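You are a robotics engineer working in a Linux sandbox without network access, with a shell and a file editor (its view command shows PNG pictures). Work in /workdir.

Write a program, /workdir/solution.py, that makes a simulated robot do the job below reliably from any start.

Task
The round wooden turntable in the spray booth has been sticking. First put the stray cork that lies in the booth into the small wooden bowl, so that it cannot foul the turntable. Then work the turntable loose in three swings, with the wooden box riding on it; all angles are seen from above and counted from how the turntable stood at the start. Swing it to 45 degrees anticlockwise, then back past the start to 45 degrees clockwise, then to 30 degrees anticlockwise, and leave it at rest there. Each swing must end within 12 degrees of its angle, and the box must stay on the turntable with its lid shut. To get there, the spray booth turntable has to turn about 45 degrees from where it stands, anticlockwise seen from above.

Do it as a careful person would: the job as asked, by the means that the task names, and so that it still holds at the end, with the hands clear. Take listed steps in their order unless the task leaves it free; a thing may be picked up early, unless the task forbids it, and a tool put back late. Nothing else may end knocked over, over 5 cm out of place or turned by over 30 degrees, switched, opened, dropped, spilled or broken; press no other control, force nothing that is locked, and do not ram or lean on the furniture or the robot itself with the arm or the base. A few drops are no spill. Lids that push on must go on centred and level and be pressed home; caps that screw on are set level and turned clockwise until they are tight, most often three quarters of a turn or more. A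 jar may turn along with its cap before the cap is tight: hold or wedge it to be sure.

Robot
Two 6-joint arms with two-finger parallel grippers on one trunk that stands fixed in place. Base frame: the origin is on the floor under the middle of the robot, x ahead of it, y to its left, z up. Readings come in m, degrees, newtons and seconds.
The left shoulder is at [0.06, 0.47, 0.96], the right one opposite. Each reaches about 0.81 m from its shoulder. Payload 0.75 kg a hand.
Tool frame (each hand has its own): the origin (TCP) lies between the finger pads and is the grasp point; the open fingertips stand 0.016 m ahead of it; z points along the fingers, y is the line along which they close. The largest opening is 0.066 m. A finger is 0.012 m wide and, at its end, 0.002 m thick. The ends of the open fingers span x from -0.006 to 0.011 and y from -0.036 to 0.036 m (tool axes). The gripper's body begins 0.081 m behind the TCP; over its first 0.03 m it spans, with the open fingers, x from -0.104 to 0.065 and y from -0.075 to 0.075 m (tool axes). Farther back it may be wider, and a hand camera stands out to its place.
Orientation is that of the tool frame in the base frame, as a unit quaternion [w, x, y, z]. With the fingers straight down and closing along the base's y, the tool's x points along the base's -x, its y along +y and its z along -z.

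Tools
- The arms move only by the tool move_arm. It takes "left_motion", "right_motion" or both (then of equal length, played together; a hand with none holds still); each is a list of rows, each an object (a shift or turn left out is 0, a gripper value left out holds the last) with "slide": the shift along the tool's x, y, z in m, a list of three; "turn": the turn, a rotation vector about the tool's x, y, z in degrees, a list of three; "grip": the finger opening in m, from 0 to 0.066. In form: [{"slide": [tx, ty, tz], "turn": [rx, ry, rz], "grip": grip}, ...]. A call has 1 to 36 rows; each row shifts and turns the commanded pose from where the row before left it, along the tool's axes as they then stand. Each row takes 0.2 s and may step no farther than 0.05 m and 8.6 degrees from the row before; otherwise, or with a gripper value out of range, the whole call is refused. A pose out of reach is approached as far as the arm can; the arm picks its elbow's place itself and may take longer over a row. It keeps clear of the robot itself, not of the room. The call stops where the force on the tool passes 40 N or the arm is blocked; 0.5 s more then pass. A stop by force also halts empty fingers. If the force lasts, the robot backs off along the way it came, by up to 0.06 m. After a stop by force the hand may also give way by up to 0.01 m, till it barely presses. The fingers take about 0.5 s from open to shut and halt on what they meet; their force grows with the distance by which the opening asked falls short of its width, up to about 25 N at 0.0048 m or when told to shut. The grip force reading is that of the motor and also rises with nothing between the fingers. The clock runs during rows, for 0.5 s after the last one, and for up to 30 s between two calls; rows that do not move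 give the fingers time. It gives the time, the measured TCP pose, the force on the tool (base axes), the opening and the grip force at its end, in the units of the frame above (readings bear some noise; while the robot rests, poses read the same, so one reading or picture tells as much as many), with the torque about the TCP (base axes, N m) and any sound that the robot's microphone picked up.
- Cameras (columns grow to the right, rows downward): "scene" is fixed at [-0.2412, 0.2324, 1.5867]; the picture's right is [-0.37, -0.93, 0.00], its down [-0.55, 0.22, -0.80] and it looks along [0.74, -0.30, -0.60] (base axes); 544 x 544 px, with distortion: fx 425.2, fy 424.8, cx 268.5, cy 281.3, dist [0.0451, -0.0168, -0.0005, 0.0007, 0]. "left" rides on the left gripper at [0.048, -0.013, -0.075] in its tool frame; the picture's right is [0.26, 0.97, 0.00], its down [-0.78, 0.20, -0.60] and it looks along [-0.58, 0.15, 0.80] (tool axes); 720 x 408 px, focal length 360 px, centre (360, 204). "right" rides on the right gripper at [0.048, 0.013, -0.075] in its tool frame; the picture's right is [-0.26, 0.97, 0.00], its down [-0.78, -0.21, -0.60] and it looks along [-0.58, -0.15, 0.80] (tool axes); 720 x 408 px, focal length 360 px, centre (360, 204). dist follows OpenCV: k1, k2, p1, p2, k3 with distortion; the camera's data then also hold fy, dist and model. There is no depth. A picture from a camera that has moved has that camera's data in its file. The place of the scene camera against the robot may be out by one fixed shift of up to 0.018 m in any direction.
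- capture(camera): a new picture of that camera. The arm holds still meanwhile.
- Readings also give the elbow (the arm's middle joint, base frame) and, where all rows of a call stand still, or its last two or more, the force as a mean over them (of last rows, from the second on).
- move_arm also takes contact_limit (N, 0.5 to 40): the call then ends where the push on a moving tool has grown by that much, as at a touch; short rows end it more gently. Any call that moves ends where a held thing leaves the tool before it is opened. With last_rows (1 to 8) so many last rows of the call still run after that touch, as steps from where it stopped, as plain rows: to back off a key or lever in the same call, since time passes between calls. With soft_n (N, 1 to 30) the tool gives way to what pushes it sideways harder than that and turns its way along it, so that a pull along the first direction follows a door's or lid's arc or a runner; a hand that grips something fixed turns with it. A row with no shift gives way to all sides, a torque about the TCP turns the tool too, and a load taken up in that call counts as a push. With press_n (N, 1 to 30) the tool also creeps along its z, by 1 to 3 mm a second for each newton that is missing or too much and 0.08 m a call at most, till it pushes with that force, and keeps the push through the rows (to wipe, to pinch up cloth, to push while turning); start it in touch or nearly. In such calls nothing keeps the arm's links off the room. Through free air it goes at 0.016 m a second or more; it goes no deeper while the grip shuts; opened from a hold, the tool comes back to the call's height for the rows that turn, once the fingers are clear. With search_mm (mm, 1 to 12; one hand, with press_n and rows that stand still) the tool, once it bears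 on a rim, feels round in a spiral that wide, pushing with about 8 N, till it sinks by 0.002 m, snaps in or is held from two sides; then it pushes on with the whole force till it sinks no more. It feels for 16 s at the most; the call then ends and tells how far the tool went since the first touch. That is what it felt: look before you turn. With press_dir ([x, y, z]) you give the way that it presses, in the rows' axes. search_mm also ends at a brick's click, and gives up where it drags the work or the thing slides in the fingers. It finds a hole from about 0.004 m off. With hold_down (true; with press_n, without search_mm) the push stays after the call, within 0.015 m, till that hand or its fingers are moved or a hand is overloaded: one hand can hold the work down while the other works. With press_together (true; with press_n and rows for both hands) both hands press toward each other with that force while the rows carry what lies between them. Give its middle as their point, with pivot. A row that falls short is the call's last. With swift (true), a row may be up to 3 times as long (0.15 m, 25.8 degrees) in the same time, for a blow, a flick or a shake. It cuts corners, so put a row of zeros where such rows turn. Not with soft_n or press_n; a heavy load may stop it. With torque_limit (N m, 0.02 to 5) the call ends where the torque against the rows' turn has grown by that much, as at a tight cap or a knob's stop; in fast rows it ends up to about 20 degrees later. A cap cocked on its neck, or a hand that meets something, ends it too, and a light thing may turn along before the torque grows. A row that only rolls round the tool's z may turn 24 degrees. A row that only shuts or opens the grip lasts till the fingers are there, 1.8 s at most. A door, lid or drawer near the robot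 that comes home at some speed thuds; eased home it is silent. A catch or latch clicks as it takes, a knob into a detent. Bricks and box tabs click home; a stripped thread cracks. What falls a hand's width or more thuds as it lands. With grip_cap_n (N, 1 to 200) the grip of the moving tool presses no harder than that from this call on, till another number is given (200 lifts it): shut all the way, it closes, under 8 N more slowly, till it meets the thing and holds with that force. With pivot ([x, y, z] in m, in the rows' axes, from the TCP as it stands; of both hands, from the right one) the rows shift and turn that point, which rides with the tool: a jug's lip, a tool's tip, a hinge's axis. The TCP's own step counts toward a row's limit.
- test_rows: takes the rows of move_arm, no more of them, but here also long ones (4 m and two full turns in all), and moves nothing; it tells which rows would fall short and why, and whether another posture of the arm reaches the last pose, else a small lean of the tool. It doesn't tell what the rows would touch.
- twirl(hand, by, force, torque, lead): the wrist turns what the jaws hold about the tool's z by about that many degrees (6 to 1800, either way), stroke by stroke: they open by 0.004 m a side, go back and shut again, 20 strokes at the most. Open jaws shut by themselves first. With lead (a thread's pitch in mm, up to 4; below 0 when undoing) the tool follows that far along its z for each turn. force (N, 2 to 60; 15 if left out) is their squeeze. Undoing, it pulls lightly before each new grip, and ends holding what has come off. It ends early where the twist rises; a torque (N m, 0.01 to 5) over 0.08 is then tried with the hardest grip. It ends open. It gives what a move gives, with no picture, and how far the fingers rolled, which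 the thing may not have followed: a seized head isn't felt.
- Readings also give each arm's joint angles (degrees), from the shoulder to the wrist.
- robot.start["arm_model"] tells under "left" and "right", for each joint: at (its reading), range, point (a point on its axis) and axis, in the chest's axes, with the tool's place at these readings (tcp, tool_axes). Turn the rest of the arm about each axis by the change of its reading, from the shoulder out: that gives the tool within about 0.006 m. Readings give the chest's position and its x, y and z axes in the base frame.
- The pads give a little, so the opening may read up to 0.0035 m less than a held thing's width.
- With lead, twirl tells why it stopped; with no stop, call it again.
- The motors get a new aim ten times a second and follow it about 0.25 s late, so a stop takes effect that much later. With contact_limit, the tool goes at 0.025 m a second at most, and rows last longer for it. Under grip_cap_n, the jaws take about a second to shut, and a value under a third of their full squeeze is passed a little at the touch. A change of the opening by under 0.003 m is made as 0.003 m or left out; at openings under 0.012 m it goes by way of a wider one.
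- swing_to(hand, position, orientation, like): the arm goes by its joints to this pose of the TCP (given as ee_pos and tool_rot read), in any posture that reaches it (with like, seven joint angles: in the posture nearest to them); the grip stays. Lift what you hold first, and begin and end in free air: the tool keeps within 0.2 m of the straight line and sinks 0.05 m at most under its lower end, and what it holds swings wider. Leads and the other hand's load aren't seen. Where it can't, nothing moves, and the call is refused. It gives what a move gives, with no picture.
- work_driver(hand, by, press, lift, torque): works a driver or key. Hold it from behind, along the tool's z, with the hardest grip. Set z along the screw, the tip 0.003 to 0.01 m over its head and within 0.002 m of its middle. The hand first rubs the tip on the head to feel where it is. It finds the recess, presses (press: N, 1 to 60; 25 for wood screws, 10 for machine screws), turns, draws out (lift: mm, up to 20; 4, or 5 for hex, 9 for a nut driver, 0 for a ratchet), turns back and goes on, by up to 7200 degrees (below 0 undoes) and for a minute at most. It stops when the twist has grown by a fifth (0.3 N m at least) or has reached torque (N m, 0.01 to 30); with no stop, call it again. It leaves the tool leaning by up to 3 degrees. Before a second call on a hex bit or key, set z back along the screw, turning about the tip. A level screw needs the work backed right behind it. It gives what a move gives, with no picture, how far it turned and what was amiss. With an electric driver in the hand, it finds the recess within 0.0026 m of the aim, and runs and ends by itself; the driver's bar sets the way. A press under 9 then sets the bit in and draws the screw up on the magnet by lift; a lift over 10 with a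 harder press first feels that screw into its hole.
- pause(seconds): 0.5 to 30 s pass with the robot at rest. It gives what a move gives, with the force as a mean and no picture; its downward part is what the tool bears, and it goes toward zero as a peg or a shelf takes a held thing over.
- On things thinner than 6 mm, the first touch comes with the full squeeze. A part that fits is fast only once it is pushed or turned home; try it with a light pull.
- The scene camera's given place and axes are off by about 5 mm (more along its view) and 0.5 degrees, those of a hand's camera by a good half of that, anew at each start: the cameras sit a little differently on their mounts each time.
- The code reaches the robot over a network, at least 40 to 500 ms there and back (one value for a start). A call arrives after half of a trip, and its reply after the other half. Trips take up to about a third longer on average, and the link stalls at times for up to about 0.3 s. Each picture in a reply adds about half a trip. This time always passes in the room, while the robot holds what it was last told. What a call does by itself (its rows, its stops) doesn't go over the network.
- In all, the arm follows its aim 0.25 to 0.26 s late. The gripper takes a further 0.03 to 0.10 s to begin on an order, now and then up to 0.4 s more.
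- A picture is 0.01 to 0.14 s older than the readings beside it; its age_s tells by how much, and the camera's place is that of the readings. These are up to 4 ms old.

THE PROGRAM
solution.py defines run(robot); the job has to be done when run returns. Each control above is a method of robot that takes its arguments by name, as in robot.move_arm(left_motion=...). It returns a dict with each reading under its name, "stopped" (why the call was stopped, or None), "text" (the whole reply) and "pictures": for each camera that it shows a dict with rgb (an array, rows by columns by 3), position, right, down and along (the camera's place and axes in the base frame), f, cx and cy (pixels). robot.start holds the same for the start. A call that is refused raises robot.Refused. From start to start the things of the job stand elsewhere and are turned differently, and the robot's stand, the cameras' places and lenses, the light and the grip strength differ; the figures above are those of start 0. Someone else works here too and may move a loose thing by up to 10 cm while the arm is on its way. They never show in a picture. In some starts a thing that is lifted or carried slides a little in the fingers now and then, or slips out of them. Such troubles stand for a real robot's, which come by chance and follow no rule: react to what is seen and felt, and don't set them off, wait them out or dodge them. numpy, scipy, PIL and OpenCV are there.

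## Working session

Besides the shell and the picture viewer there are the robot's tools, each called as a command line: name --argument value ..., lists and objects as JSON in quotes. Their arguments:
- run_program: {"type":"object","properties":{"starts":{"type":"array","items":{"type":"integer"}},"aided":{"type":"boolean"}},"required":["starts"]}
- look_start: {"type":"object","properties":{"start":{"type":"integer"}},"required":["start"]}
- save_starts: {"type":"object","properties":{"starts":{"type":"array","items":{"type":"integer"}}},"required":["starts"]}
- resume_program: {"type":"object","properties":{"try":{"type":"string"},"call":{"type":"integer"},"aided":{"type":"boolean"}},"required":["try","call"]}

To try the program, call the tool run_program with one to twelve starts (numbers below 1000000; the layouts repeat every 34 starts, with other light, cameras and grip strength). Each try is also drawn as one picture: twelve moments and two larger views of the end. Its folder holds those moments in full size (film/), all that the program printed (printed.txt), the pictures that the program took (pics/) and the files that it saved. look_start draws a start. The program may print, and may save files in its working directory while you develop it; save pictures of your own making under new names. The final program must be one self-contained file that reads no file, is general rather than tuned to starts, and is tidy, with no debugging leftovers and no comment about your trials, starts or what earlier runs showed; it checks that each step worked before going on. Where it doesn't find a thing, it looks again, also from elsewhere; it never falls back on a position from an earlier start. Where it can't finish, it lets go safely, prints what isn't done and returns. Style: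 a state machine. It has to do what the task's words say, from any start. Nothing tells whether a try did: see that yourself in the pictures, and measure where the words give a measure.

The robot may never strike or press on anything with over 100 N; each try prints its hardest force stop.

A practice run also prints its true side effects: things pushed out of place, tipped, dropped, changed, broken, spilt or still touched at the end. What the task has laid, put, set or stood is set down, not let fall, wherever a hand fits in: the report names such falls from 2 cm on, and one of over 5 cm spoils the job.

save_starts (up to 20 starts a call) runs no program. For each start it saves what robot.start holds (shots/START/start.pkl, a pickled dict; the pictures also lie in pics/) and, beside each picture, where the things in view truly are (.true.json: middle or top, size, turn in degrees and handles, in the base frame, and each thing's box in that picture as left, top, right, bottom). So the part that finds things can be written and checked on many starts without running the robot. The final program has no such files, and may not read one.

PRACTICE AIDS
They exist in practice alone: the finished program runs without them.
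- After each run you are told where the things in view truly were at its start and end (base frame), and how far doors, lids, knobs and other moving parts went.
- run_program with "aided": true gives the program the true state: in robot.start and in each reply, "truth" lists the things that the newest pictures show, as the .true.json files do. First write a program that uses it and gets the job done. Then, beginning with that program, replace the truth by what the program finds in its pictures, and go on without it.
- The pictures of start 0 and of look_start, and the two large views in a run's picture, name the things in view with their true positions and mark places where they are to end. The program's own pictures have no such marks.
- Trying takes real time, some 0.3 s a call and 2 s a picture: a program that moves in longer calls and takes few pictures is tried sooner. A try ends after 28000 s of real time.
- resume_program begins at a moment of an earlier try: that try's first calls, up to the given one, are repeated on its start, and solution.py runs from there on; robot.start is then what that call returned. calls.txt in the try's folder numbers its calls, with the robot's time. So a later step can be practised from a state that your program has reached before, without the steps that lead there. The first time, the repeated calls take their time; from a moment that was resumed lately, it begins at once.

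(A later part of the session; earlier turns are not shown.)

run_program --starts '[10224,10202,10211,10200,10206,10209,10214,10219,10204,10216,10221,10229]' --aided false

```text
start 10224: the program ran to its end; ended at 141 s after 76 calls; force stops 0; side effects: none; picture: runs/026_start10224/film.png
truly, at the start (base frame, m): bottle cork middle [0.479, 0.049, 0.887], turned 178.0 degrees; nut bowl middle [0.633, -0.012, 0.891], turned -169.0 degrees; spray booth turntable middle [0.74, 0.25, 0.906], turned to 0.0 degrees (shut 0.0, open 360.0); spray booth fan switch middle [0.431, -0.18, 1.156], turned to -0.0 degrees (shut 0.0, open 50.0); settled paint tin middle [0.52, -0.45, 0.927], turned -90.0 degrees; tin shaker door middle [0.729, -0.454, 1.101], turned to 0.0 degrees (shut 0.0, open 110.0); keepsake box lid middle [0.738, 0.25, 0.996], turned to -0.0 degrees (shut 0.0, open 100.0)
truly, at the end (base frame, m): bottle cork middle [0.643, -0.013, 0.894], turned -176.0 degrees; nut bowl middle [0.633, -0.012, 0.891], turned -169.0 degrees; spray booth turntable middle [0.74, 0.25, 0.906], turned to 31.9 degrees (shut 0.0, open 360.0); settled paint tin middle [0.52, -0.45, 0.927], turned -90.0 degrees; spray booth fan switch middle [0.431, -0.18, 1.156], turned to -0.0 degrees (shut 0.0, open 50.0); keepsake box lid middle [0.738, 0.249, 0.996], turned to -0.0 degrees (shut 0.0, open 100.0); keepsake box middle [0.74, 0.25, 0.954], turned -58.0 degrees; tin shaker door middle [0.729, -0.454, 1.101], turned to 0.0 degrees (shut 0.0, open 110.0)
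truly, parts that move: spray booth turntable turns from 0 (shut) to 360 (open) degrees: 0 at the start, -51.1 to 45.5 on the way, 31.9 at the end; spray booth fan switch turns from 0 (shut) to 50 (open) degrees: -0 at the start, -0 to -0 on the way, -0 at the end; tin shaker door turns from 0 (shut) to 110 (open) degrees: 0 at the start, 0 to 0 on the way, 0 at the end; keepsake box lid turns from 0 (shut) to 100 (open) degrees: -0 at the start, -0 to -0 on the way, -0 at the end; lacquer spray can button slides from 0 (shut) to 3 (open) mm: -0 at the start, -0 to -0 on the way, -0 at the end; tin shaker start button slides from 0 (shut) to 4 (open) mm: -0 at the start, -0 to -0 on the way, -0 at the end
The swing to 45 degrees ended at 46.
The swing to -45 degrees ended at -48.
The swing to 30 degrees ended at 34.
Done: the cork is in the bowl and the turntable has made its three swings.

start 10202: the program ran to its end; ended at 136 s after 76 calls; force stops 0; side effects: none; picture: runs/026_start10202/film.png
truly, at the start (base frame, m): bottle cork middle [0.58, 0.046, 0.887], turned -115.0 degrees; nut bowl middle [0.577, -0.079, 0.891], turned -172.0 degrees; spray booth turntable middle [0.74, 0.25, 0.906], turned to 0.0 degrees (shut 0.0, open 360.0)
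truly, at the end (base frame, m): bottle cork middle [0.578, -0.083, 0.894], turned -125.0 degrees; nut bowl middle [0.577, -0.079, 0.891], turned -172.0 degrees; spray booth turntable middle [0.74, 0.25, 0.906], turned to 27.6 degrees (shut 0.0, open 360.0); spray booth fan switch middle [0.431, -0.18, 1.156], turned to -0.0 degrees (shut 0.0, open 50.0); keepsake box lid middle [0.738, 0.249, 0.996], turned to -0.0 degrees (shut 0.0, open 100.0); keepsake box middle [0.74, 0.25, 0.954], turned -62.0 degrees; settled paint tin middle [0.52, -0.45, 0.927], turned -90.0 degrees
truly, parts that move: spray booth turntable turns from 0 (shut) to 360 (open) degrees: 0 at the start, -49.4 to 45.2 on the way, 27.6 at the end; keepsake box lid turns from 0 (shut) to 100 (open) degrees: -0 at the start, -0 to -0 on the way, -0 at the end; lacquer spray can button slides from 0 (shut) to 3 (open) mm: -0 at the start, -0 to -0 on the way, -0 at the end; spray booth fan switch turns from 0 (shut) to 50 (open) degrees: -0 at the start, -0 to -0 on the way, -0 at the end
The swing to 45 degrees ended at 44.
The swing to -45 degrees ended at -45.
The swing to 30 degrees ended at 28.
Done: the cork is in the bowl and the turntable has made its three swings.

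start 10211: the program ran to its end; ended at 124 s after 75 calls; force stops 0; side effects: none; picture: runs/026_start10211/film.png
truly, at the start (base frame, m): bottle cork middle [0.623, -0.019, 0.887], turned -30.0 degrees; nut bowl middle [0.461, -0.068, 0.891], turned -137.0 degrees; spray booth turntable middle [0.64, 0.25, 0.906], turned to 0.0 degrees (shut 0.0, open 360.0); settled paint tin middle [0.42, -0.45, 0.927], turned -90.0 degrees; resin inlay tile middle [0.43, -0.85, 0.888], turned -82.0 degrees; tin shaker door middle [0.629, -0.454, 1.101], turned to 0.0 degrees (shut 0.0, open 110.0); curing box door middle [0.629, -0.855, 1.066], turned to 0.0 degrees (shut 0.0, open 110.0); keepsake box lid middle [0.638, 0.25, 0.996], turned to -0.0 degrees (shut 0.0, open 100.0); keepsake box middle [0.64, 0.25, 0.954], turned -90.0 degrees; curing box start button middle [0.634, -0.828, 0.906], slid to -0.0 (shut 0.0, open 0.004); curing box stop button middle [0.634, -0.872, 0.906], slid to -0.0 (shut 0.0, open 0.004); tin shaker start button middle [0.634, -0.428, 0.912], slid to -0.0 (shut 0.0, open 0.004); spray booth fan switch middle [0.331, -0.18, 1.156], turned to -0.0 degrees (shut 0.0, open 50.0)
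truly, at the end (base frame, m): bottle cork middle [0.451, -0.061, 0.894], turned -32.0 degrees; nut bowl middle [0.461, -0.068, 0.891], turned -136.0 degrees; spray booth turntable middle [0.64, 0.25, 0.906], turned to 32.5 degrees (shut 0.0, open 360.0); settled paint tin middle [0.42, -0.45, 0.927], turned -90.0 degrees; resin inlay tile middle [0.43, -0.85, 0.888], turned -82.0 degrees; tin shaker door middle [0.629, -0.454, 1.101], turned to 0.0 degrees (shut 0.0, open 110.0); curing box door middle [0.629, -0.855, 1.066], turned to 0.0 degrees (shut 0.0, open 110.0); keepsake box lid middle [0.638, 0.249, 0.996], turned to -0.0 degrees (shut 0.0, open 100.0); curing box start button middle [0.634, -0.828, 0.906], slid to -0.0 (shut 0.0, open 0.004); curing box stop button middle [0.634, -0.872, 0.906], slid to -0.0 (shut 0.0, open 0.004); keepsake box middle [0.64, 0.25, 0.954], turned -58.0 degrees; tin shaker start button middle [0.634, -0.428, 0.912], slid to -0.0 (shut 0.0, open 0.004)
truly, parts that move: spray booth turntable turns from 0 (shut) to 360 (open) degrees: 0 at the start, -48.4 to 48.6 on the way, 32.5 at the end; tin shaker door turns from 0 (shut) to 110 (open) degrees: 0 at the start, 0 to 0 on the way, 0 at the end; curing box door turns from 0 (shut) to 110 (open) degrees: 0 at the start, 0 to 0 on the way, 0 at the end; keepsake box lid turns from 0 (shut) to 100 (open) degrees: -0 at the start, -0 to -0 on the way, -0 at the end; curing box start button slides from 0 (shut) to 4 (open) mm: -0 at the start, -0 to -0 on the way, -0 at the end; curing box stop button slides from 0 (shut) to 4 (open) mm: -0 at the start, -0 to -0 on the way, -0 at the end; tin shaker start button slides from 0 (shut) to 4 (open) mm: -0 at the start, -0 to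 -0 on the way, -0 at the end; spray booth fan switch turns from 0 (shut) to 50 (open) degrees: -0 at the start, -0 to -0 on the way, -0 at the end
The swing to 45 degrees ended at 48.
The swing to -45 degrees ended at -47.
The swing to 30 degrees ended at 33.
Done: the cork is in the bowl and the turntable has made its three swings.

start 10200: the program ran to its end; ended at 132 s after 77 calls; force stops 0; side effects: none; picture: runs/026_start10200/film.png
truly, at the start (base frame, m): bottle cork middle [0.418, 0.292, 0.887], turned -105.0 degrees; nut bowl middle [0.58, -0.005, 0.891], turned 166.0 degrees; spray booth turntable middle [0.64, 0.25, 0.906], turned to 0.0 degrees (shut 0.0, open 360.0); keepsake box lid middle [0.638, 0.25, 0.996], turned to -0.0 degrees (shut 0.0, open 100.0); keepsake box middle [0.64, 0.25, 0.954], turned -90.0 degrees
truly, at the end (base frame, m): bottle cork middle [0.585, -0.006, 0.894], turned -121.0 degrees; nut bowl middle [0.58, -0.005, 0.891], turned 166.0 degrees; spray booth turntable middle [0.64, 0.25, 0.906], turned to 29.8 degrees (shut 0.0, open 360.0); spray booth fan switch middle [0.331, -0.18, 1.156], turned to -0.0 degrees (shut 0.0, open 50.0); keepsake box lid middle [0.638, 0.249, 0.996], turned to -0.0 degrees (shut 0.0, open 100.0); settled paint tin middle [0.42, -0.45, 0.927], turned -90.0 degrees; keepsake box middle [0.64, 0.25, 0.954], turned -60.0 degrees
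truly, parts that move: spray booth turntable turns from 0 (shut) to 360 (open) degrees: 0 at the start, -47.6 to 47.4 on the way, 29.8 at the end; keepsake box lid turns from 0 (shut) to 100 (open) degrees: -0 at the start, -0 to -0 on the way, -0 at the end; lacquer spray can button slides from 0 (shut) to 3 (open) mm: -0 at the start, -0 to -0 on the way, -0 at the end; spray booth fan switch turns from 0 (shut) to 50 (open) degrees: -0 at the start, -0 to -0 on the way, -0 at the end
The swing to 45 degrees ended at 47.
The swing to -45 degrees ended at -44.
The swing to 30 degrees ended at 30.
Done: the cork is in the bowl and the turntable has made its three swings.

start 10206: the program ran to its end; ended at 149 s after 82 calls; force stops 0; side effects: none; picture: runs/026_start10206/film.png
truly, at the start (base frame, m): bottle cork middle [0.53, 0.06, 0.887], turned 91.0 degrees; nut bowl middle [0.585, -0.048, 0.891], turned -20.0 degrees; spray booth turntable middle [0.64, 0.25, 0.906], turned to 0.0 degrees (shut 0.0, open 360.0); spray booth fan switch middle [0.331, -0.18, 1.156], turned to -0.0 degrees (shut 0.0, open 50.0); keepsake box lid middle [0.638, 0.25, 0.996], turned to -0.0 degrees (shut 0.0, open 100.0); keepsake box middle [0.64, 0.25, 0.954], turned -90.0 degrees; drying rag middle [0.152, 0.61, 1.118], its own corners [[0.059, 0.601, 1.013], [0.243, 0.592, 1.031], [0.236, 0.626, 1.022], [0.05, 0.611, 1.04]], 14% lying open; settled paint tin middle [0.42, -0.45, 0.927], turned -90.0 degrees
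truly, at the end (base frame, m): bottle cork middle [0.59, -0.045, 0.894], turned 54.0 degrees; nut bowl middle [0.585, -0.048, 0.891], turned -20.0 degrees; spray booth turntable middle [0.64, 0.25, 0.906], turned to 29.9 degrees (shut 0.0, open 360.0); spray booth fan switch middle [0.331, -0.18, 1.156], turned to -0.0 degrees (shut 0.0, open 50.0); drying rag middle [0.152, 0.61, 1.118], its own corners [[0.059, 0.601, 1.013], [0.243, 0.592, 1.031], [0.236, 0.626, 1.022], [0.05, 0.611, 1.04]], 14% lying open; settled paint tin middle [0.42, -0.45, 0.927], turned -90.0 degrees; keepsake box lid middle [0.638, 0.249, 0.996], turned to -0.0 degrees (shut 0.0, open 100.0); keepsake box middle [0.64, 0.25, 0.954], turned -60.0 degrees
truly, parts that move: spray booth turntable turns from 0 (shut) to 360 (open) degrees: 0 at the start, -46.1 to 48.2 on the way, 29.9 at the end; spray booth fan switch turns from 0 (shut) to 50 (open) degrees: -0 at the start, -0 to -0 on the way, -0 at the end; keepsake box lid turns from 0 (shut) to 100 (open) degrees: -0 at the start, -0 to -0 on the way, -0 at the end; tin shaker stop button slides from 0 (shut) to 4 (open) mm: -0 at the start, -0 to -0 on the way, -0 at the end; lacquer spray can button slides from 0 (shut) to 3 (open) mm: -0 at the start, -0 to -0 on the way, -0 at the end
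The swing to 45 degrees ended at 47.
The swing to -45 degrees ended at -44.
The swing to 30 degrees ended at 31.
Done: the cork is in the bowl and the turntable has made its three swings.

start 10209: the program ran to its end; ended at 131 s after 74 calls; force stops 0; side effects: none; picture: runs/026_start10209/film.png
truly, at the start (base frame, m): bottle cork middle [0.501, 0.12, 0.887], turned 172.0 degrees; nut bowl middle [0.598, -0.016, 0.891], turned 81.0 degrees; spray booth turntable middle [0.64, 0.25, 0.906], turned to 0.0 degrees (shut 0.0, open 360.0); spray booth fan switch middle [0.331, -0.18, 1.156], turned to -0.0 degrees (shut 0.0, open 50.0); keepsake box lid middle [0.638, 0.25, 0.996], turned to -0.0 degrees (shut 0.0, open 100.0); keepsake box middle [0.64, 0.25, 0.954], turned -90.0 degrees
truly, at the end (base frame, m): bottle cork middle [0.585, -0.003, 0.896], turned -139.0 degrees; nut bowl middle [0.598, -0.016, 0.891], turned 81.0 degrees; spray booth turntable middle [0.64, 0.25, 0.906], turned to 26.6 degrees (shut 0.0, open 360.0); spray booth fan switch middle [0.331, -0.18, 1.156], turned to -0.0 degrees (shut 0.0, open 50.0); keepsake box lid middle [0.638, 0.249, 0.996], turned to -0.0 degrees (shut 0.0, open 100.0); settled paint tin middle [0.42, -0.45, 0.927], turned -90.0 degrees; keepsake box middle [0.64, 0.25, 0.954], turned -63.0 degrees
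truly, parts that move: spray booth turntable turns from 0 (shut) to 360 (open) degrees: 0 at the start, -45.9 to 45.5 on the way, 26.6 at the end; spray booth fan switch turns from 0 (shut) to 50 (open) degrees: -0 at the start, -0 to -0 on the way, -0 at the end; keepsake box lid turns from 0 (shut) to 100 (open) degrees: -0 at the start, -0 to -0 on the way, -0 at the end; lacquer spray can button slides from 0 (shut) to 3 (open) mm: -0 at the start, -0 to -0 on the way, -0 at the end
The swing to 45 degrees ended at 44.
The swing to -45 degrees ended at -42.
The swing to 30 degrees ended at 28.
Done: the cork is in the bowl and the turntable has made its three swings.

start 10214: the program ran to its end; ended at 143 s after 75 calls; force stops 0; side effects: none; picture: runs/026_start10214/film.png
truly, at the start (base frame, m): bottle cork middle [0.556, 0.3, 0.887], turned -116.0 degrees; nut bowl middle [0.605, 0.041, 0.891], turned 80.0 degrees; spray booth turntable middle [0.74, 0.3, 0.906], turned to 0.0 degrees (shut 0.0, open 360.0); settled paint tin middle [0.52, -0.4, 0.927], turned -90.0 degrees; spray booth fan switch middle [0.431, -0.13, 1.156], turned to -0.0 degrees (shut 0.0, open 50.0); tin shaker door middle [0.729, -0.404, 1.101], turned to 0.0 degrees (shut 0.0, open 110.0)
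truly, at the end (base frame, m): bottle cork middle [0.61, 0.037, 0.894], turned -150.0 degrees; nut bowl middle [0.605, 0.041, 0.891], turned 80.0 degrees; spray booth turntable middle [0.74, 0.3, 0.906], turned to 31.4 degrees (shut 0.0, open 360.0); settled paint tin middle [0.52, -0.4, 0.927], turned -90.0 degrees; keepsake box lid middle [0.738, 0.299, 0.996], turned to -0.0 degrees (shut 0.0, open 100.0); spray booth fan switch middle [0.431, -0.13, 1.156], turned to -0.0 degrees (shut 0.0, open 50.0); keepsake box middle [0.74, 0.3, 0.954], turned -59.0 degrees; tin shaker door middle [0.729, -0.404, 1.101], turned to 0.0 degrees (shut 0.0, open 110.0)
truly, parts that move: spray booth turntable turns from 0 (shut) to 360 (open) degrees: 0 at the start, -48.7 to 48.6 on the way, 31.4 at the end; spray booth fan switch turns from 0 (shut) to 50 (open) degrees: -0 at the start, -0 to -0 on the way, -0 at the end; tin shaker door turns from 0 (shut) to 110 (open) degrees: 0 at the start, 0 to 0 on the way, 0 at the end; keepsake box lid turns from 0 (shut) to 100 (open) degrees: -0 at the start, -0 to -0 on the way, -0 at the end; lacquer spray can button slides from 0 (shut) to 3 (open) mm: -0 at the start, -0 to -0 on the way, -0 at the end; tin shaker start button slides from 0 (shut) to 4 (open) mm: -0 at the start, -0 to -0 on the way, -0 at the end
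The swing to 45 degrees ended at 47.
The swing to -45 degrees ended at -46.
The swing to 30 degrees ended at 31.
Done: the cork is in the bowl and the turntable has made its three swings.

start 10219: the program ran to its end; ended at 159 s after 83 calls; force stops 0; side effects: none; picture: runs/026_start10219/film.png
truly, at the start (base frame, m): bottle cork middle [0.638, 0.032, 0.887], turned -53.0 degrees; nut bowl middle [0.463, 0.087, 0.891], turned -9.0 degrees; spray booth turntable middle [0.59, 0.3, 0.906], turned to 0.0 degrees (shut 0.0, open 360.0); keepsake box lid middle [0.588, 0.3, 0.996], turned to -0.0 degrees (shut 0.0, open 100.0); settled paint tin middle [0.37, -0.4, 0.927], turned -90.0 degrees; keepsake box middle [0.59, 0.3, 0.954], turned -90.0 degrees; tin shaker door middle [0.579, -0.404, 1.101], turned to 0.0 degrees (shut 0.0, open 110.0); spray booth fan switch middle [0.281, -0.13, 1.156], turned to -0.0 degrees (shut 0.0, open 50.0); tin shaker stop button middle [0.584, -0.422, 0.912], slid to -0.0 (shut 0.0, open 0.004); tin shaker start button middle [0.584, -0.378, 0.912], slid to -0.0 (shut 0.0, open 0.004); resin inlay tile middle [0.38, -0.8, 0.888], turned -82.0 degrees; curing box door middle [0.579, -0.805, 1.066], turned to 0.0 degrees (shut 0.0, open 110.0)
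truly, at the end (base frame, m): bottle cork middle [0.462, 0.089, 0.894], turned -76.0 degrees; nut bowl middle [0.463, 0.087, 0.891], turned -9.0 degrees; spray booth turntable middle [0.59, 0.3, 0.906], turned to 32.3 degrees (shut 0.0, open 360.0); settled paint tin middle [0.37, -0.4, 0.927], turned -90.0 degrees; tin shaker door middle [0.579, -0.404, 1.101], turned to 0.0 degrees (shut 0.0, open 110.0); spray booth fan switch middle [0.281, -0.13, 1.156], turned to -0.0 degrees (shut 0.0, open 50.0); keepsake box lid middle [0.588, 0.299, 0.996], turned to -0.0 degrees (shut 0.0, open 100.0); tin shaker stop button middle [0.584, -0.422, 0.912], slid to -0.0 (shut 0.0, open 0.004); tin shaker start button middle [0.584, -0.378, 0.912], slid to -0.0 (shut 0.0, open 0.004); keepsake box middle [0.59, 0.3, 0.954], turned -58.0 degrees; resin inlay tile middle [0.38, -0.8, 0.888], turned -82.0 degrees; curing box door middle [0.579, -0.805, 1.066], turned to 0.0 degrees (shut 0.0, open 110.0)
truly, parts that move: spray booth turntable turns from 0 (shut) to 360 (open) degrees: 0 at the start, -45.2 to 44.9 on the way, 32.3 at the end; keepsake box lid turns from 0 (shut) to 100 (open) degrees: -0 at the start, -0 to -0 on the way, -0 at the end; tin shaker door turns from 0 (shut) to 110 (open) degrees: 0 at the start, 0 to 0 on the way, 0 at the end; spray booth fan switch turns from 0 (shut) to 50 (open) degrees: -0 at the start, -0 to -0 on the way, -0 at the end; tin shaker stop button slides from 0 (shut) to 4 (open) mm: -0 at the start, -0 to -0 on the way, -0 at the end; tin shaker start button slides from 0 (shut) to 4 (open) mm: -0 at the start, -0 to -0 on the way, -0 at the end; curing box door turns from 0 (shut) to 110 (open) degrees: 0 at the start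, 0 to 0 on the way, 0 at the end; lacquer spray can button slides from 0 (shut) to 3 (open) mm: -0 at the start, -0 to -0 on the way, -0 at the end
The swing to 45 degrees ended at 44.
The swing to -45 degrees ended at -41.
The swing to 30 degrees ended at 32.
Done: the cork is in the bowl and the turntable has made its three swings.

start 10204: the program ran to its end; ended at 125 s after 73 calls; force stops 0; side effects: none; picture: runs/026_start10204/film.png
truly, at the start (base frame, m): bottle cork middle [0.39, 0.247, 0.887], turned 69.0 degrees; nut bowl middle [0.586, 0.028, 0.891], turned 48.0 degrees; spray booth turntable middle [0.64, 0.25, 0.906], turned to 0.0 degrees (shut 0.0, open 360.0); settled paint tin middle [0.42, -0.45, 0.927], turned -90.0 degrees; spray booth fan switch middle [0.331, -0.18, 1.156], turned to -0.0 degrees (shut 0.0, open 50.0); tin shaker door middle [0.629, -0.454, 1.101], turned to 0.0 degrees (shut 0.0, open 110.0); keepsake box lid middle [0.638, 0.25, 0.996], turned to -0.0 degrees (shut 0.0, open 100.0); keepsake box middle [0.64, 0.25, 0.954], turned -90.0 degrees; tin shaker stop button middle [0.634, -0.472, 0.912], slid to -0.0 (shut 0.0, open 0.004); tin shaker start button middle [0.634, -0.428, 0.912], slid to -0.0 (shut 0.0, open 0.004)
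truly, at the end (base frame, m): bottle cork middle [0.584, 0.028, 0.894], turned 63.0 degrees; nut bowl middle [0.586, 0.028, 0.891], turned 48.0 degrees; spray booth turntable middle [0.64, 0.25, 0.906], turned to 29.1 degrees (shut 0.0, open 360.0); settled paint tin middle [0.42, -0.45, 0.927], turned -90.0 degrees; spray booth fan switch middle [0.331, -0.18, 1.156], turned to -0.0 degrees (shut 0.0, open 50.0); tin shaker door middle [0.629, -0.454, 1.101], turned to 0.0 degrees (shut 0.0, open 110.0); keepsake box lid middle [0.638, 0.249, 0.996], turned to -0.0 degrees (shut 0.0, open 100.0); keepsake box middle [0.64, 0.25, 0.954], turned -61.0 degrees; tin shaker stop button middle [0.634, -0.472, 0.912], slid to -0.0 (shut 0.0, open 0.004); tin shaker start button middle [0.634, -0.428, 0.912], slid to -0.0 (shut 0.0, open 0.004)
truly, parts that move: spray booth turntable turns from 0 (shut) to 360 (open) degrees: 0 at the start, -44.3 to 47.4 on the way, 29.1 at the end; spray booth fan switch turns from 0 (shut) to 50 (open) degrees: -0 at the start, -0 to -0 on the way, -0 at the end; tin shaker door turns from 0 (shut) to 110 (open) degrees: 0 at the start, 0 to 0 on the way, 0 at the end; keepsake box lid turns from 0 (shut) to 100 (open) degrees: -0 at the start, -0 to -0 on the way, -0 at the end; tin shaker stop button slides from 0 (shut) to 4 (open) mm: -0 at the start, -0 to -0 on the way, -0 at the end; tin shaker start button slides from 0 (shut) to 4 (open) mm: -0 at the start, -0 to -0 on the way, -0 at the end; lacquer spray can button slides from 0 (shut) to 3 (open) mm: -0 at the start, -0 to -0 on the way, -0 at the end
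The swing to 45 degrees ended at 46.
The swing to -45 degrees ended at -43.
The swing to 30 degrees ended at 30.
Done: the cork is in the bowl and the turntable has made its three swings.

start 10216: the program ran to its end; ended at 122 s after 73 calls; force stops 0; side effects: none; picture: runs/026_start10216/film.png
truly, at the start (base frame, m): bottle cork middle [0.379, 0.237, 0.887], turned 71.0 degrees; nut bowl middle [0.588, 0.026, 0.891], turned -4.0 degrees; spray booth turntable middle [0.64, 0.25, 0.906], turned to 0.0 degrees (shut 0.0, open 360.0); settled paint tin middle [0.42, -0.45, 0.927], turned -90.0 degrees; spray booth fan switch middle [0.331, -0.18, 1.156], turned to -0.0 degrees (shut 0.0, open 50.0); keepsake box lid middle [0.638, 0.25, 0.996], turned to -0.0 degrees (shut 0.0, open 100.0); keepsake box middle [0.64, 0.25, 0.954], turned -90.0 degrees; tin shaker door middle [0.629, -0.454, 1.101], turned to 0.0 degrees (shut 0.0, open 110.0); tin shaker stop button middle [0.634, -0.472, 0.912], slid to -0.0 (shut 0.0, open 0.004); tin shaker start button middle [0.634, -0.428, 0.912], slid to -0.0 (shut 0.0, open 0.004)
truly, at the end (base frame, m): bottle cork middle [0.59, 0.024, 0.894], turned 65.0 degrees; nut bowl middle [0.588, 0.026, 0.891], turned -4.0 degrees; spray booth turntable middle [0.64, 0.25, 0.906], turned to 30.0 degrees (shut 0.0, open 360.0); settled paint tin middle [0.42, -0.45, 0.927], turned -90.0 degrees; spray booth fan switch middle [0.331, -0.18, 1.156], turned to -0.0 degrees (shut 0.0, open 50.0); tin shaker door middle [0.629, -0.454, 1.101], turned to 0.0 degrees (shut 0.0, open 110.0); keepsake box lid middle [0.638, 0.249, 0.996], turned to -0.0 degrees (shut 0.0, open 100.0); keepsake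 box middle [0.64, 0.25, 0.954], turned -60.0 degrees; tin shaker stop button middle [0.634, -0.472, 0.912], slid to -0.0 (shut 0.0, open 0.004); tin shaker start button middle [0.634, -0.428, 0.912], slid to -0.0 (shut 0.0, open 0.004)
truly, parts that move: spray booth turntable turns from 0 (shut) to 360 (open) degrees: 0 at the start, -48.7 to 48.8 on the way, 30 at the end; spray booth fan switch turns from 0 (shut) to 50 (open) degrees: -0 at the start, -0 to -0 on the way, -0 at the end; keepsake box lid turns from 0 (shut) to 100 (open) degrees: -0 at the start, -0 to -0 on the way, -0 at the end; tin shaker door turns from 0 (shut) to 110 (open) degrees: 0 at the start, 0 to 0 on the way, 0 at the end; tin shaker stop button slides from 0 (shut) to 4 (open) mm: -0 at the start, -0 to -0 on the way, -0 at the end; tin shaker start button slides from 0 (shut) to 4 (open) mm: -0 at the start, -0 to -0 on the way, -0 at the end; lacquer spray can button slides from 0 (shut) to 3 (open) mm: -0 at the start, -0 to -0 on the way, -0 at the end
The swing to 45 degrees ended at 49.
The swing to -45 degrees ended at -45.
The swing to 30 degrees ended at 32.
Done: the cork is in the bowl and the turntable has made its three swings.

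start 10221: the program ran to its end; ended at 131 s after 74 calls; force stops 0; side effects: none; picture: runs/026_start10221/film.png
truly, at the start (base frame, m): bottle cork middle [0.437, 0.046, 0.887], turned 70.0 degrees; nut bowl middle [0.562, -0.024, 0.891], turned 140.0 degrees; spray booth turntable middle [0.69, 0.25, 0.906], turned to 0.0 degrees (shut 0.0, open 360.0); spray booth fan switch middle [0.381, -0.18, 1.156], turned to -0.0 degrees (shut 0.0, open 50.0); drying rag middle [0.202, 0.61, 1.118], its own corners [[0.109, 0.601, 1.013], [0.292, 0.592, 1.031], [0.286, 0.627, 1.022], [0.1, 0.611, 1.04]], 14% lying open; keepsake box lid middle [0.688, 0.25, 0.996], turned to -0.0 degrees (shut 0.0, open 100.0); keepsake box middle [0.69, 0.25, 0.954], turned -90.0 degrees
truly, at the end (base frame, m): bottle cork middle [0.564, -0.025, 0.894], turned 73.0 degrees; nut bowl middle [0.562, -0.024, 0.891], turned 140.0 degrees; spray booth turntable middle [0.69, 0.25, 0.906], turned to 28.6 degrees (shut 0.0, open 360.0); spray booth fan switch middle [0.381, -0.18, 1.156], turned to -0.0 degrees (shut 0.0, open 50.0); drying rag middle [0.202, 0.61, 1.118], its own corners [[0.109, 0.601, 1.013], [0.292, 0.592, 1.031], [0.286, 0.627, 1.022], [0.1, 0.611, 1.04]], 14% lying open; keepsake box lid middle [0.688, 0.249, 0.996], turned to -0.0 degrees (shut 0.0, open 100.0); keepsake box middle [0.69, 0.25, 0.954], turned -61.0 degrees; settled paint tin middle [0.47, -0.45, 0.927], turned -90.0 degrees
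truly, parts that move: spray booth turntable turns from 0 (shut) to 360 (open) degrees: 0 at the start, -46 to 45.3 on the way, 28.6 at the end; spray booth fan switch turns from 0 (shut) to 50 (open) degrees: -0 at the start, -0 to -0 on the way, -0 at the end; keepsake box lid turns from 0 (shut) to 100 (open) degrees: -0 at the start, -0 to -0 on the way, -0 at the end; lacquer spray can button slides from 0 (shut) to 3 (open) mm: -0 at the start, -0 to -0 on the way, -0 at the end
The swing to 45 degrees ended at 44.
The swing to -45 degrees ended at -44.
The swing to 30 degrees ended at 29.
Done: the cork is in the bowl and the turntable has made its three swings.

start 10229: the program ran to its end; ended at 134 s after 76 calls; force stops 0; side effects: none; picture: runs/026_start10229/film.png
truly, at the start (base frame, m): bottle cork middle [0.498, -0.032, 0.887], turned 104.0 degrees; nut bowl middle [0.662, 0.028, 0.891], turned -55.0 degrees; spray booth turntable middle [0.59, 0.3, 0.906], turned to 0.0 degrees (shut 0.0, open 360.0); settled paint tin middle [0.37, -0.4, 0.927], turned -90.0 degrees; keepsake box lid middle [0.588, 0.3, 0.996], turned to -0.0 degrees (shut 0.0, open 100.0); tin shaker door middle [0.579, -0.404, 1.101], turned to 0.0 degrees (shut 0.0, open 110.0); keepsake box middle [0.59, 0.3, 0.954], turned -90.0 degrees; spray booth fan switch middle [0.281, -0.13, 1.156], turned to -0.0 degrees (shut 0.0, open 50.0); tin shaker stop button middle [0.584, -0.422, 0.912], slid to -0.0 (shut 0.0, open 0.004); tin shaker start button middle [0.584, -0.378, 0.912], slid to -0.0 (shut 0.0, open 0.004); resin inlay tile middle [0.38, -0.8, 0.888], turned -82.0 degrees; curing box door middle [0.579, -0.805, 1.066], turned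 to 0.0 degrees (shut 0.0, open 110.0)
truly, at the end (base frame, m): bottle cork middle [0.663, 0.026, 0.894], turned 124.0 degrees; nut bowl middle [0.662, 0.028, 0.891], turned -55.0 degrees; spray booth turntable middle [0.59, 0.3, 0.906], turned to 29.1 degrees (shut 0.0, open 360.0); settled paint tin middle [0.37, -0.4, 0.927], turned -90.0 degrees; tin shaker door middle [0.579, -0.404, 1.101], turned to 0.0 degrees (shut 0.0, open 110.0); spray booth fan switch middle [0.281, -0.13, 1.156], turned to -0.0 degrees (shut 0.0, open 50.0); keepsake box lid middle [0.588, 0.299, 0.996], turned to -0.0 degrees (shut 0.0, open 100.0); tin shaker stop button middle [0.584, -0.422, 0.912], slid to -0.0 (shut 0.0, open 0.004); tin shaker start button middle [0.584, -0.378, 0.912], slid to -0.0 (shut 0.0, open 0.004); keepsake box middle [0.59, 0.3, 0.954], turned -61.0 degrees; resin inlay tile middle [0.38, -0.8, 0.888], turned -82.0 degrees; curing box door middle [0.579, -0.805, 1.066], turned to 0.0 degrees (shut 0.0, open 110.0)
truly, parts that move: spray booth turntable turns from 0 (shut) to 360 (open) degrees: 0 at the start, -48.7 to 47.4 on the way, 29.1 at the end; keepsake box lid turns from 0 (shut) to 100 (open) degrees: -0 at the start, -0 to -0 on the way, -0 at the end; tin shaker door turns from 0 (shut) to 110 (open) degrees: 0 at the start, 0 to 0 on the way, 0 at the end; spray booth fan switch turns from 0 (shut) to 50 (open) degrees: -0 at the start, -0 to -0 on the way, -0 at the end; tin shaker stop button slides from 0 (shut) to 4 (open) mm: -0 at the start, -0 to -0 on the way, -0 at the end; tin shaker start button slides from 0 (shut) to 4 (open) mm: -0 at the start, -0 to -0 on the way, -0 at the end; curing box door turns from 0 (shut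) to 110 (open) degrees: 0 at the start, 0 to 0 on the way, 0 at the end; lacquer spray can button slides from 0 (shut) to 3 (open) mm: -0 at the start, -0 to -0 on the way, -0 at the end
The swing to 45 degrees ended at 46.
The swing to -45 degrees ended at -46.
The swing to 30 degrees ended at 29.
Done: the cork is in the bowl and the turntable has made its three swings.
```

View /workdir/runs/026_start10209/film.png

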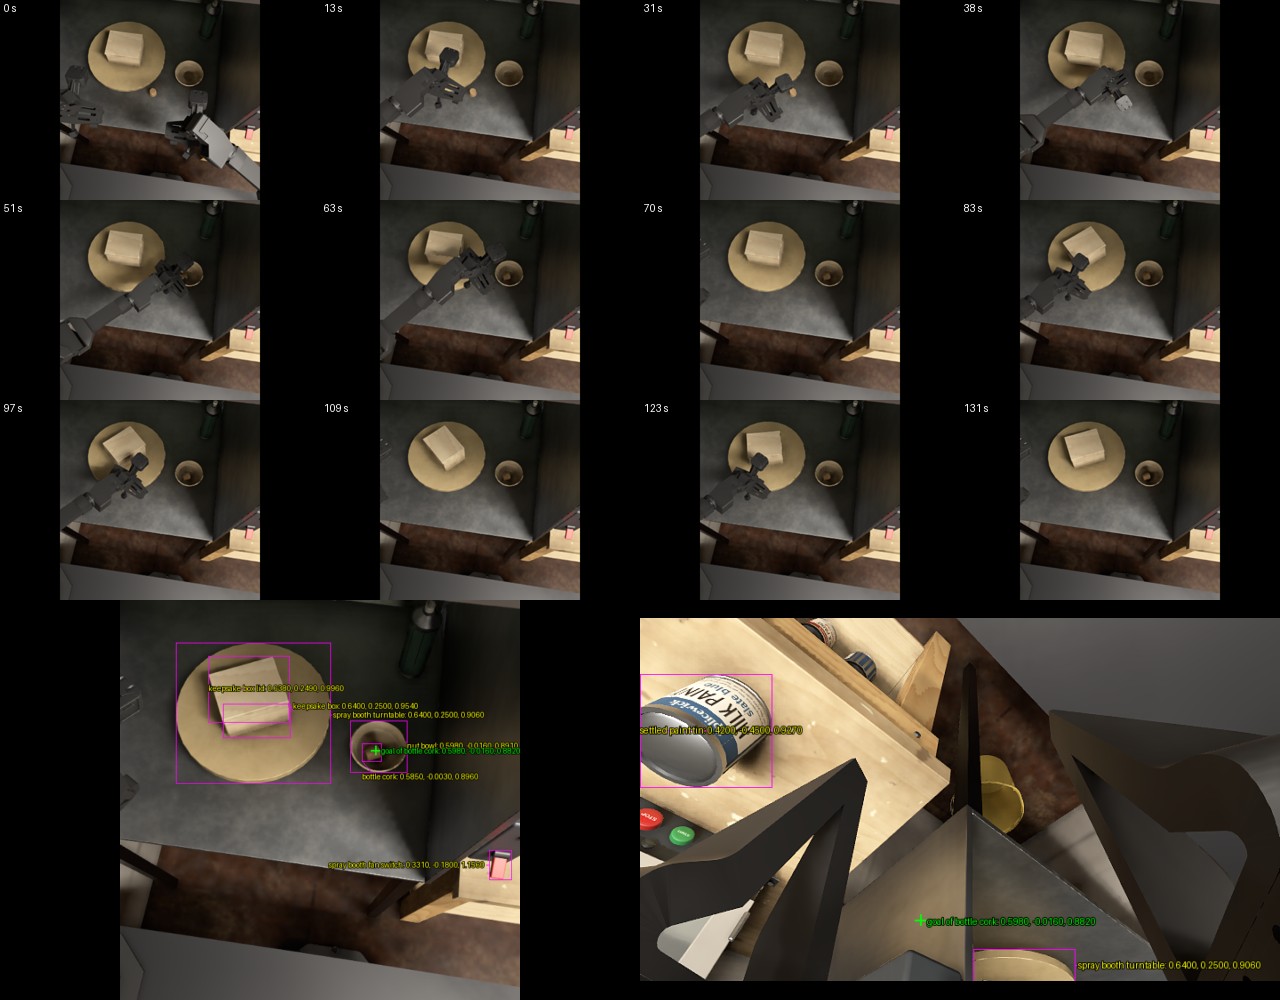

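```bash
cd /workdir/runs/026_start10209 && ls pics | grep png | tr '\n' ' '; echo; cut -c1-170 calls.txt | sed -n 1,60p
```

```text
000_left.png 000_right.png 000_scene.png 005_left.png 007_left.png 010_left.png 012_left.png 014_left.png 017_left.png 019_left.png 022_left.png 024_scene.png 025_left.png 027_scene.png 028_left.png 030_left.png 037_left.png 039_left.png 050_left.png 053_left.png 066_left.png 079_left.png 092_left.png 
1 0.8 s move_arm
2 5.4 s move_arm
3 7.2 s move_arm
4 7.3 s capture
5 10.2 s move_arm
6 10.3 s capture
7 13.1 s move_arm
8 13.2 s capture
9 15.8 s move_arm
10 16.0 s capture
11 17.9 s move_arm
12 18.0 s capture
13 22.8 s move_arm
14 22.9 s capture
15 27.6 s move_arm
16 27.7 s capture
17 30.6 s move_arm
18 30.7 s capture
19 35.2 s move_arm
20 35.4 s capture
21 35.7 s capture
22 37.6 s move_arm
23 37.7 s capture
24 38.1 s capture
25 40.2 s move_arm
26 40.3 s capture
27 43.9 s move_arm
28 44.7 s move_arm
29 46.1 s move_arm
30 51.0 s move_arm
31 51.1 s capture
32 52.9 s move_arm
33 53.0 s capture
34 54.5 s move_arm
35 55.7 s move_arm
36 57.0 s move_arm
37 59.0 s move_arm
38 61.3 s move_arm
39 62.7 s move_arm
40 64.1 s move_arm
41 65.1 s move_arm
42 65.2 s capture
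43 70.1 s move_arm
44 70.2 s capture
45 71.6 s move_arm
46 74.7 s move_arm
47 78.3 s move_arm
48 79.9 s move_arm
49 82.1 s move_arm
50 83.3 s move_arm
51 85.1 s move_arm
52 87.5 s move_arm
53 89.2 s move_arm
54 89.3 s capture
55 90.8 s move_arm
56 93.9 s move_arm
57 97.5 s move_arm
58 99.1 s move_arm
59 102.9 s move_arm
60 104.1 s move_arm
```

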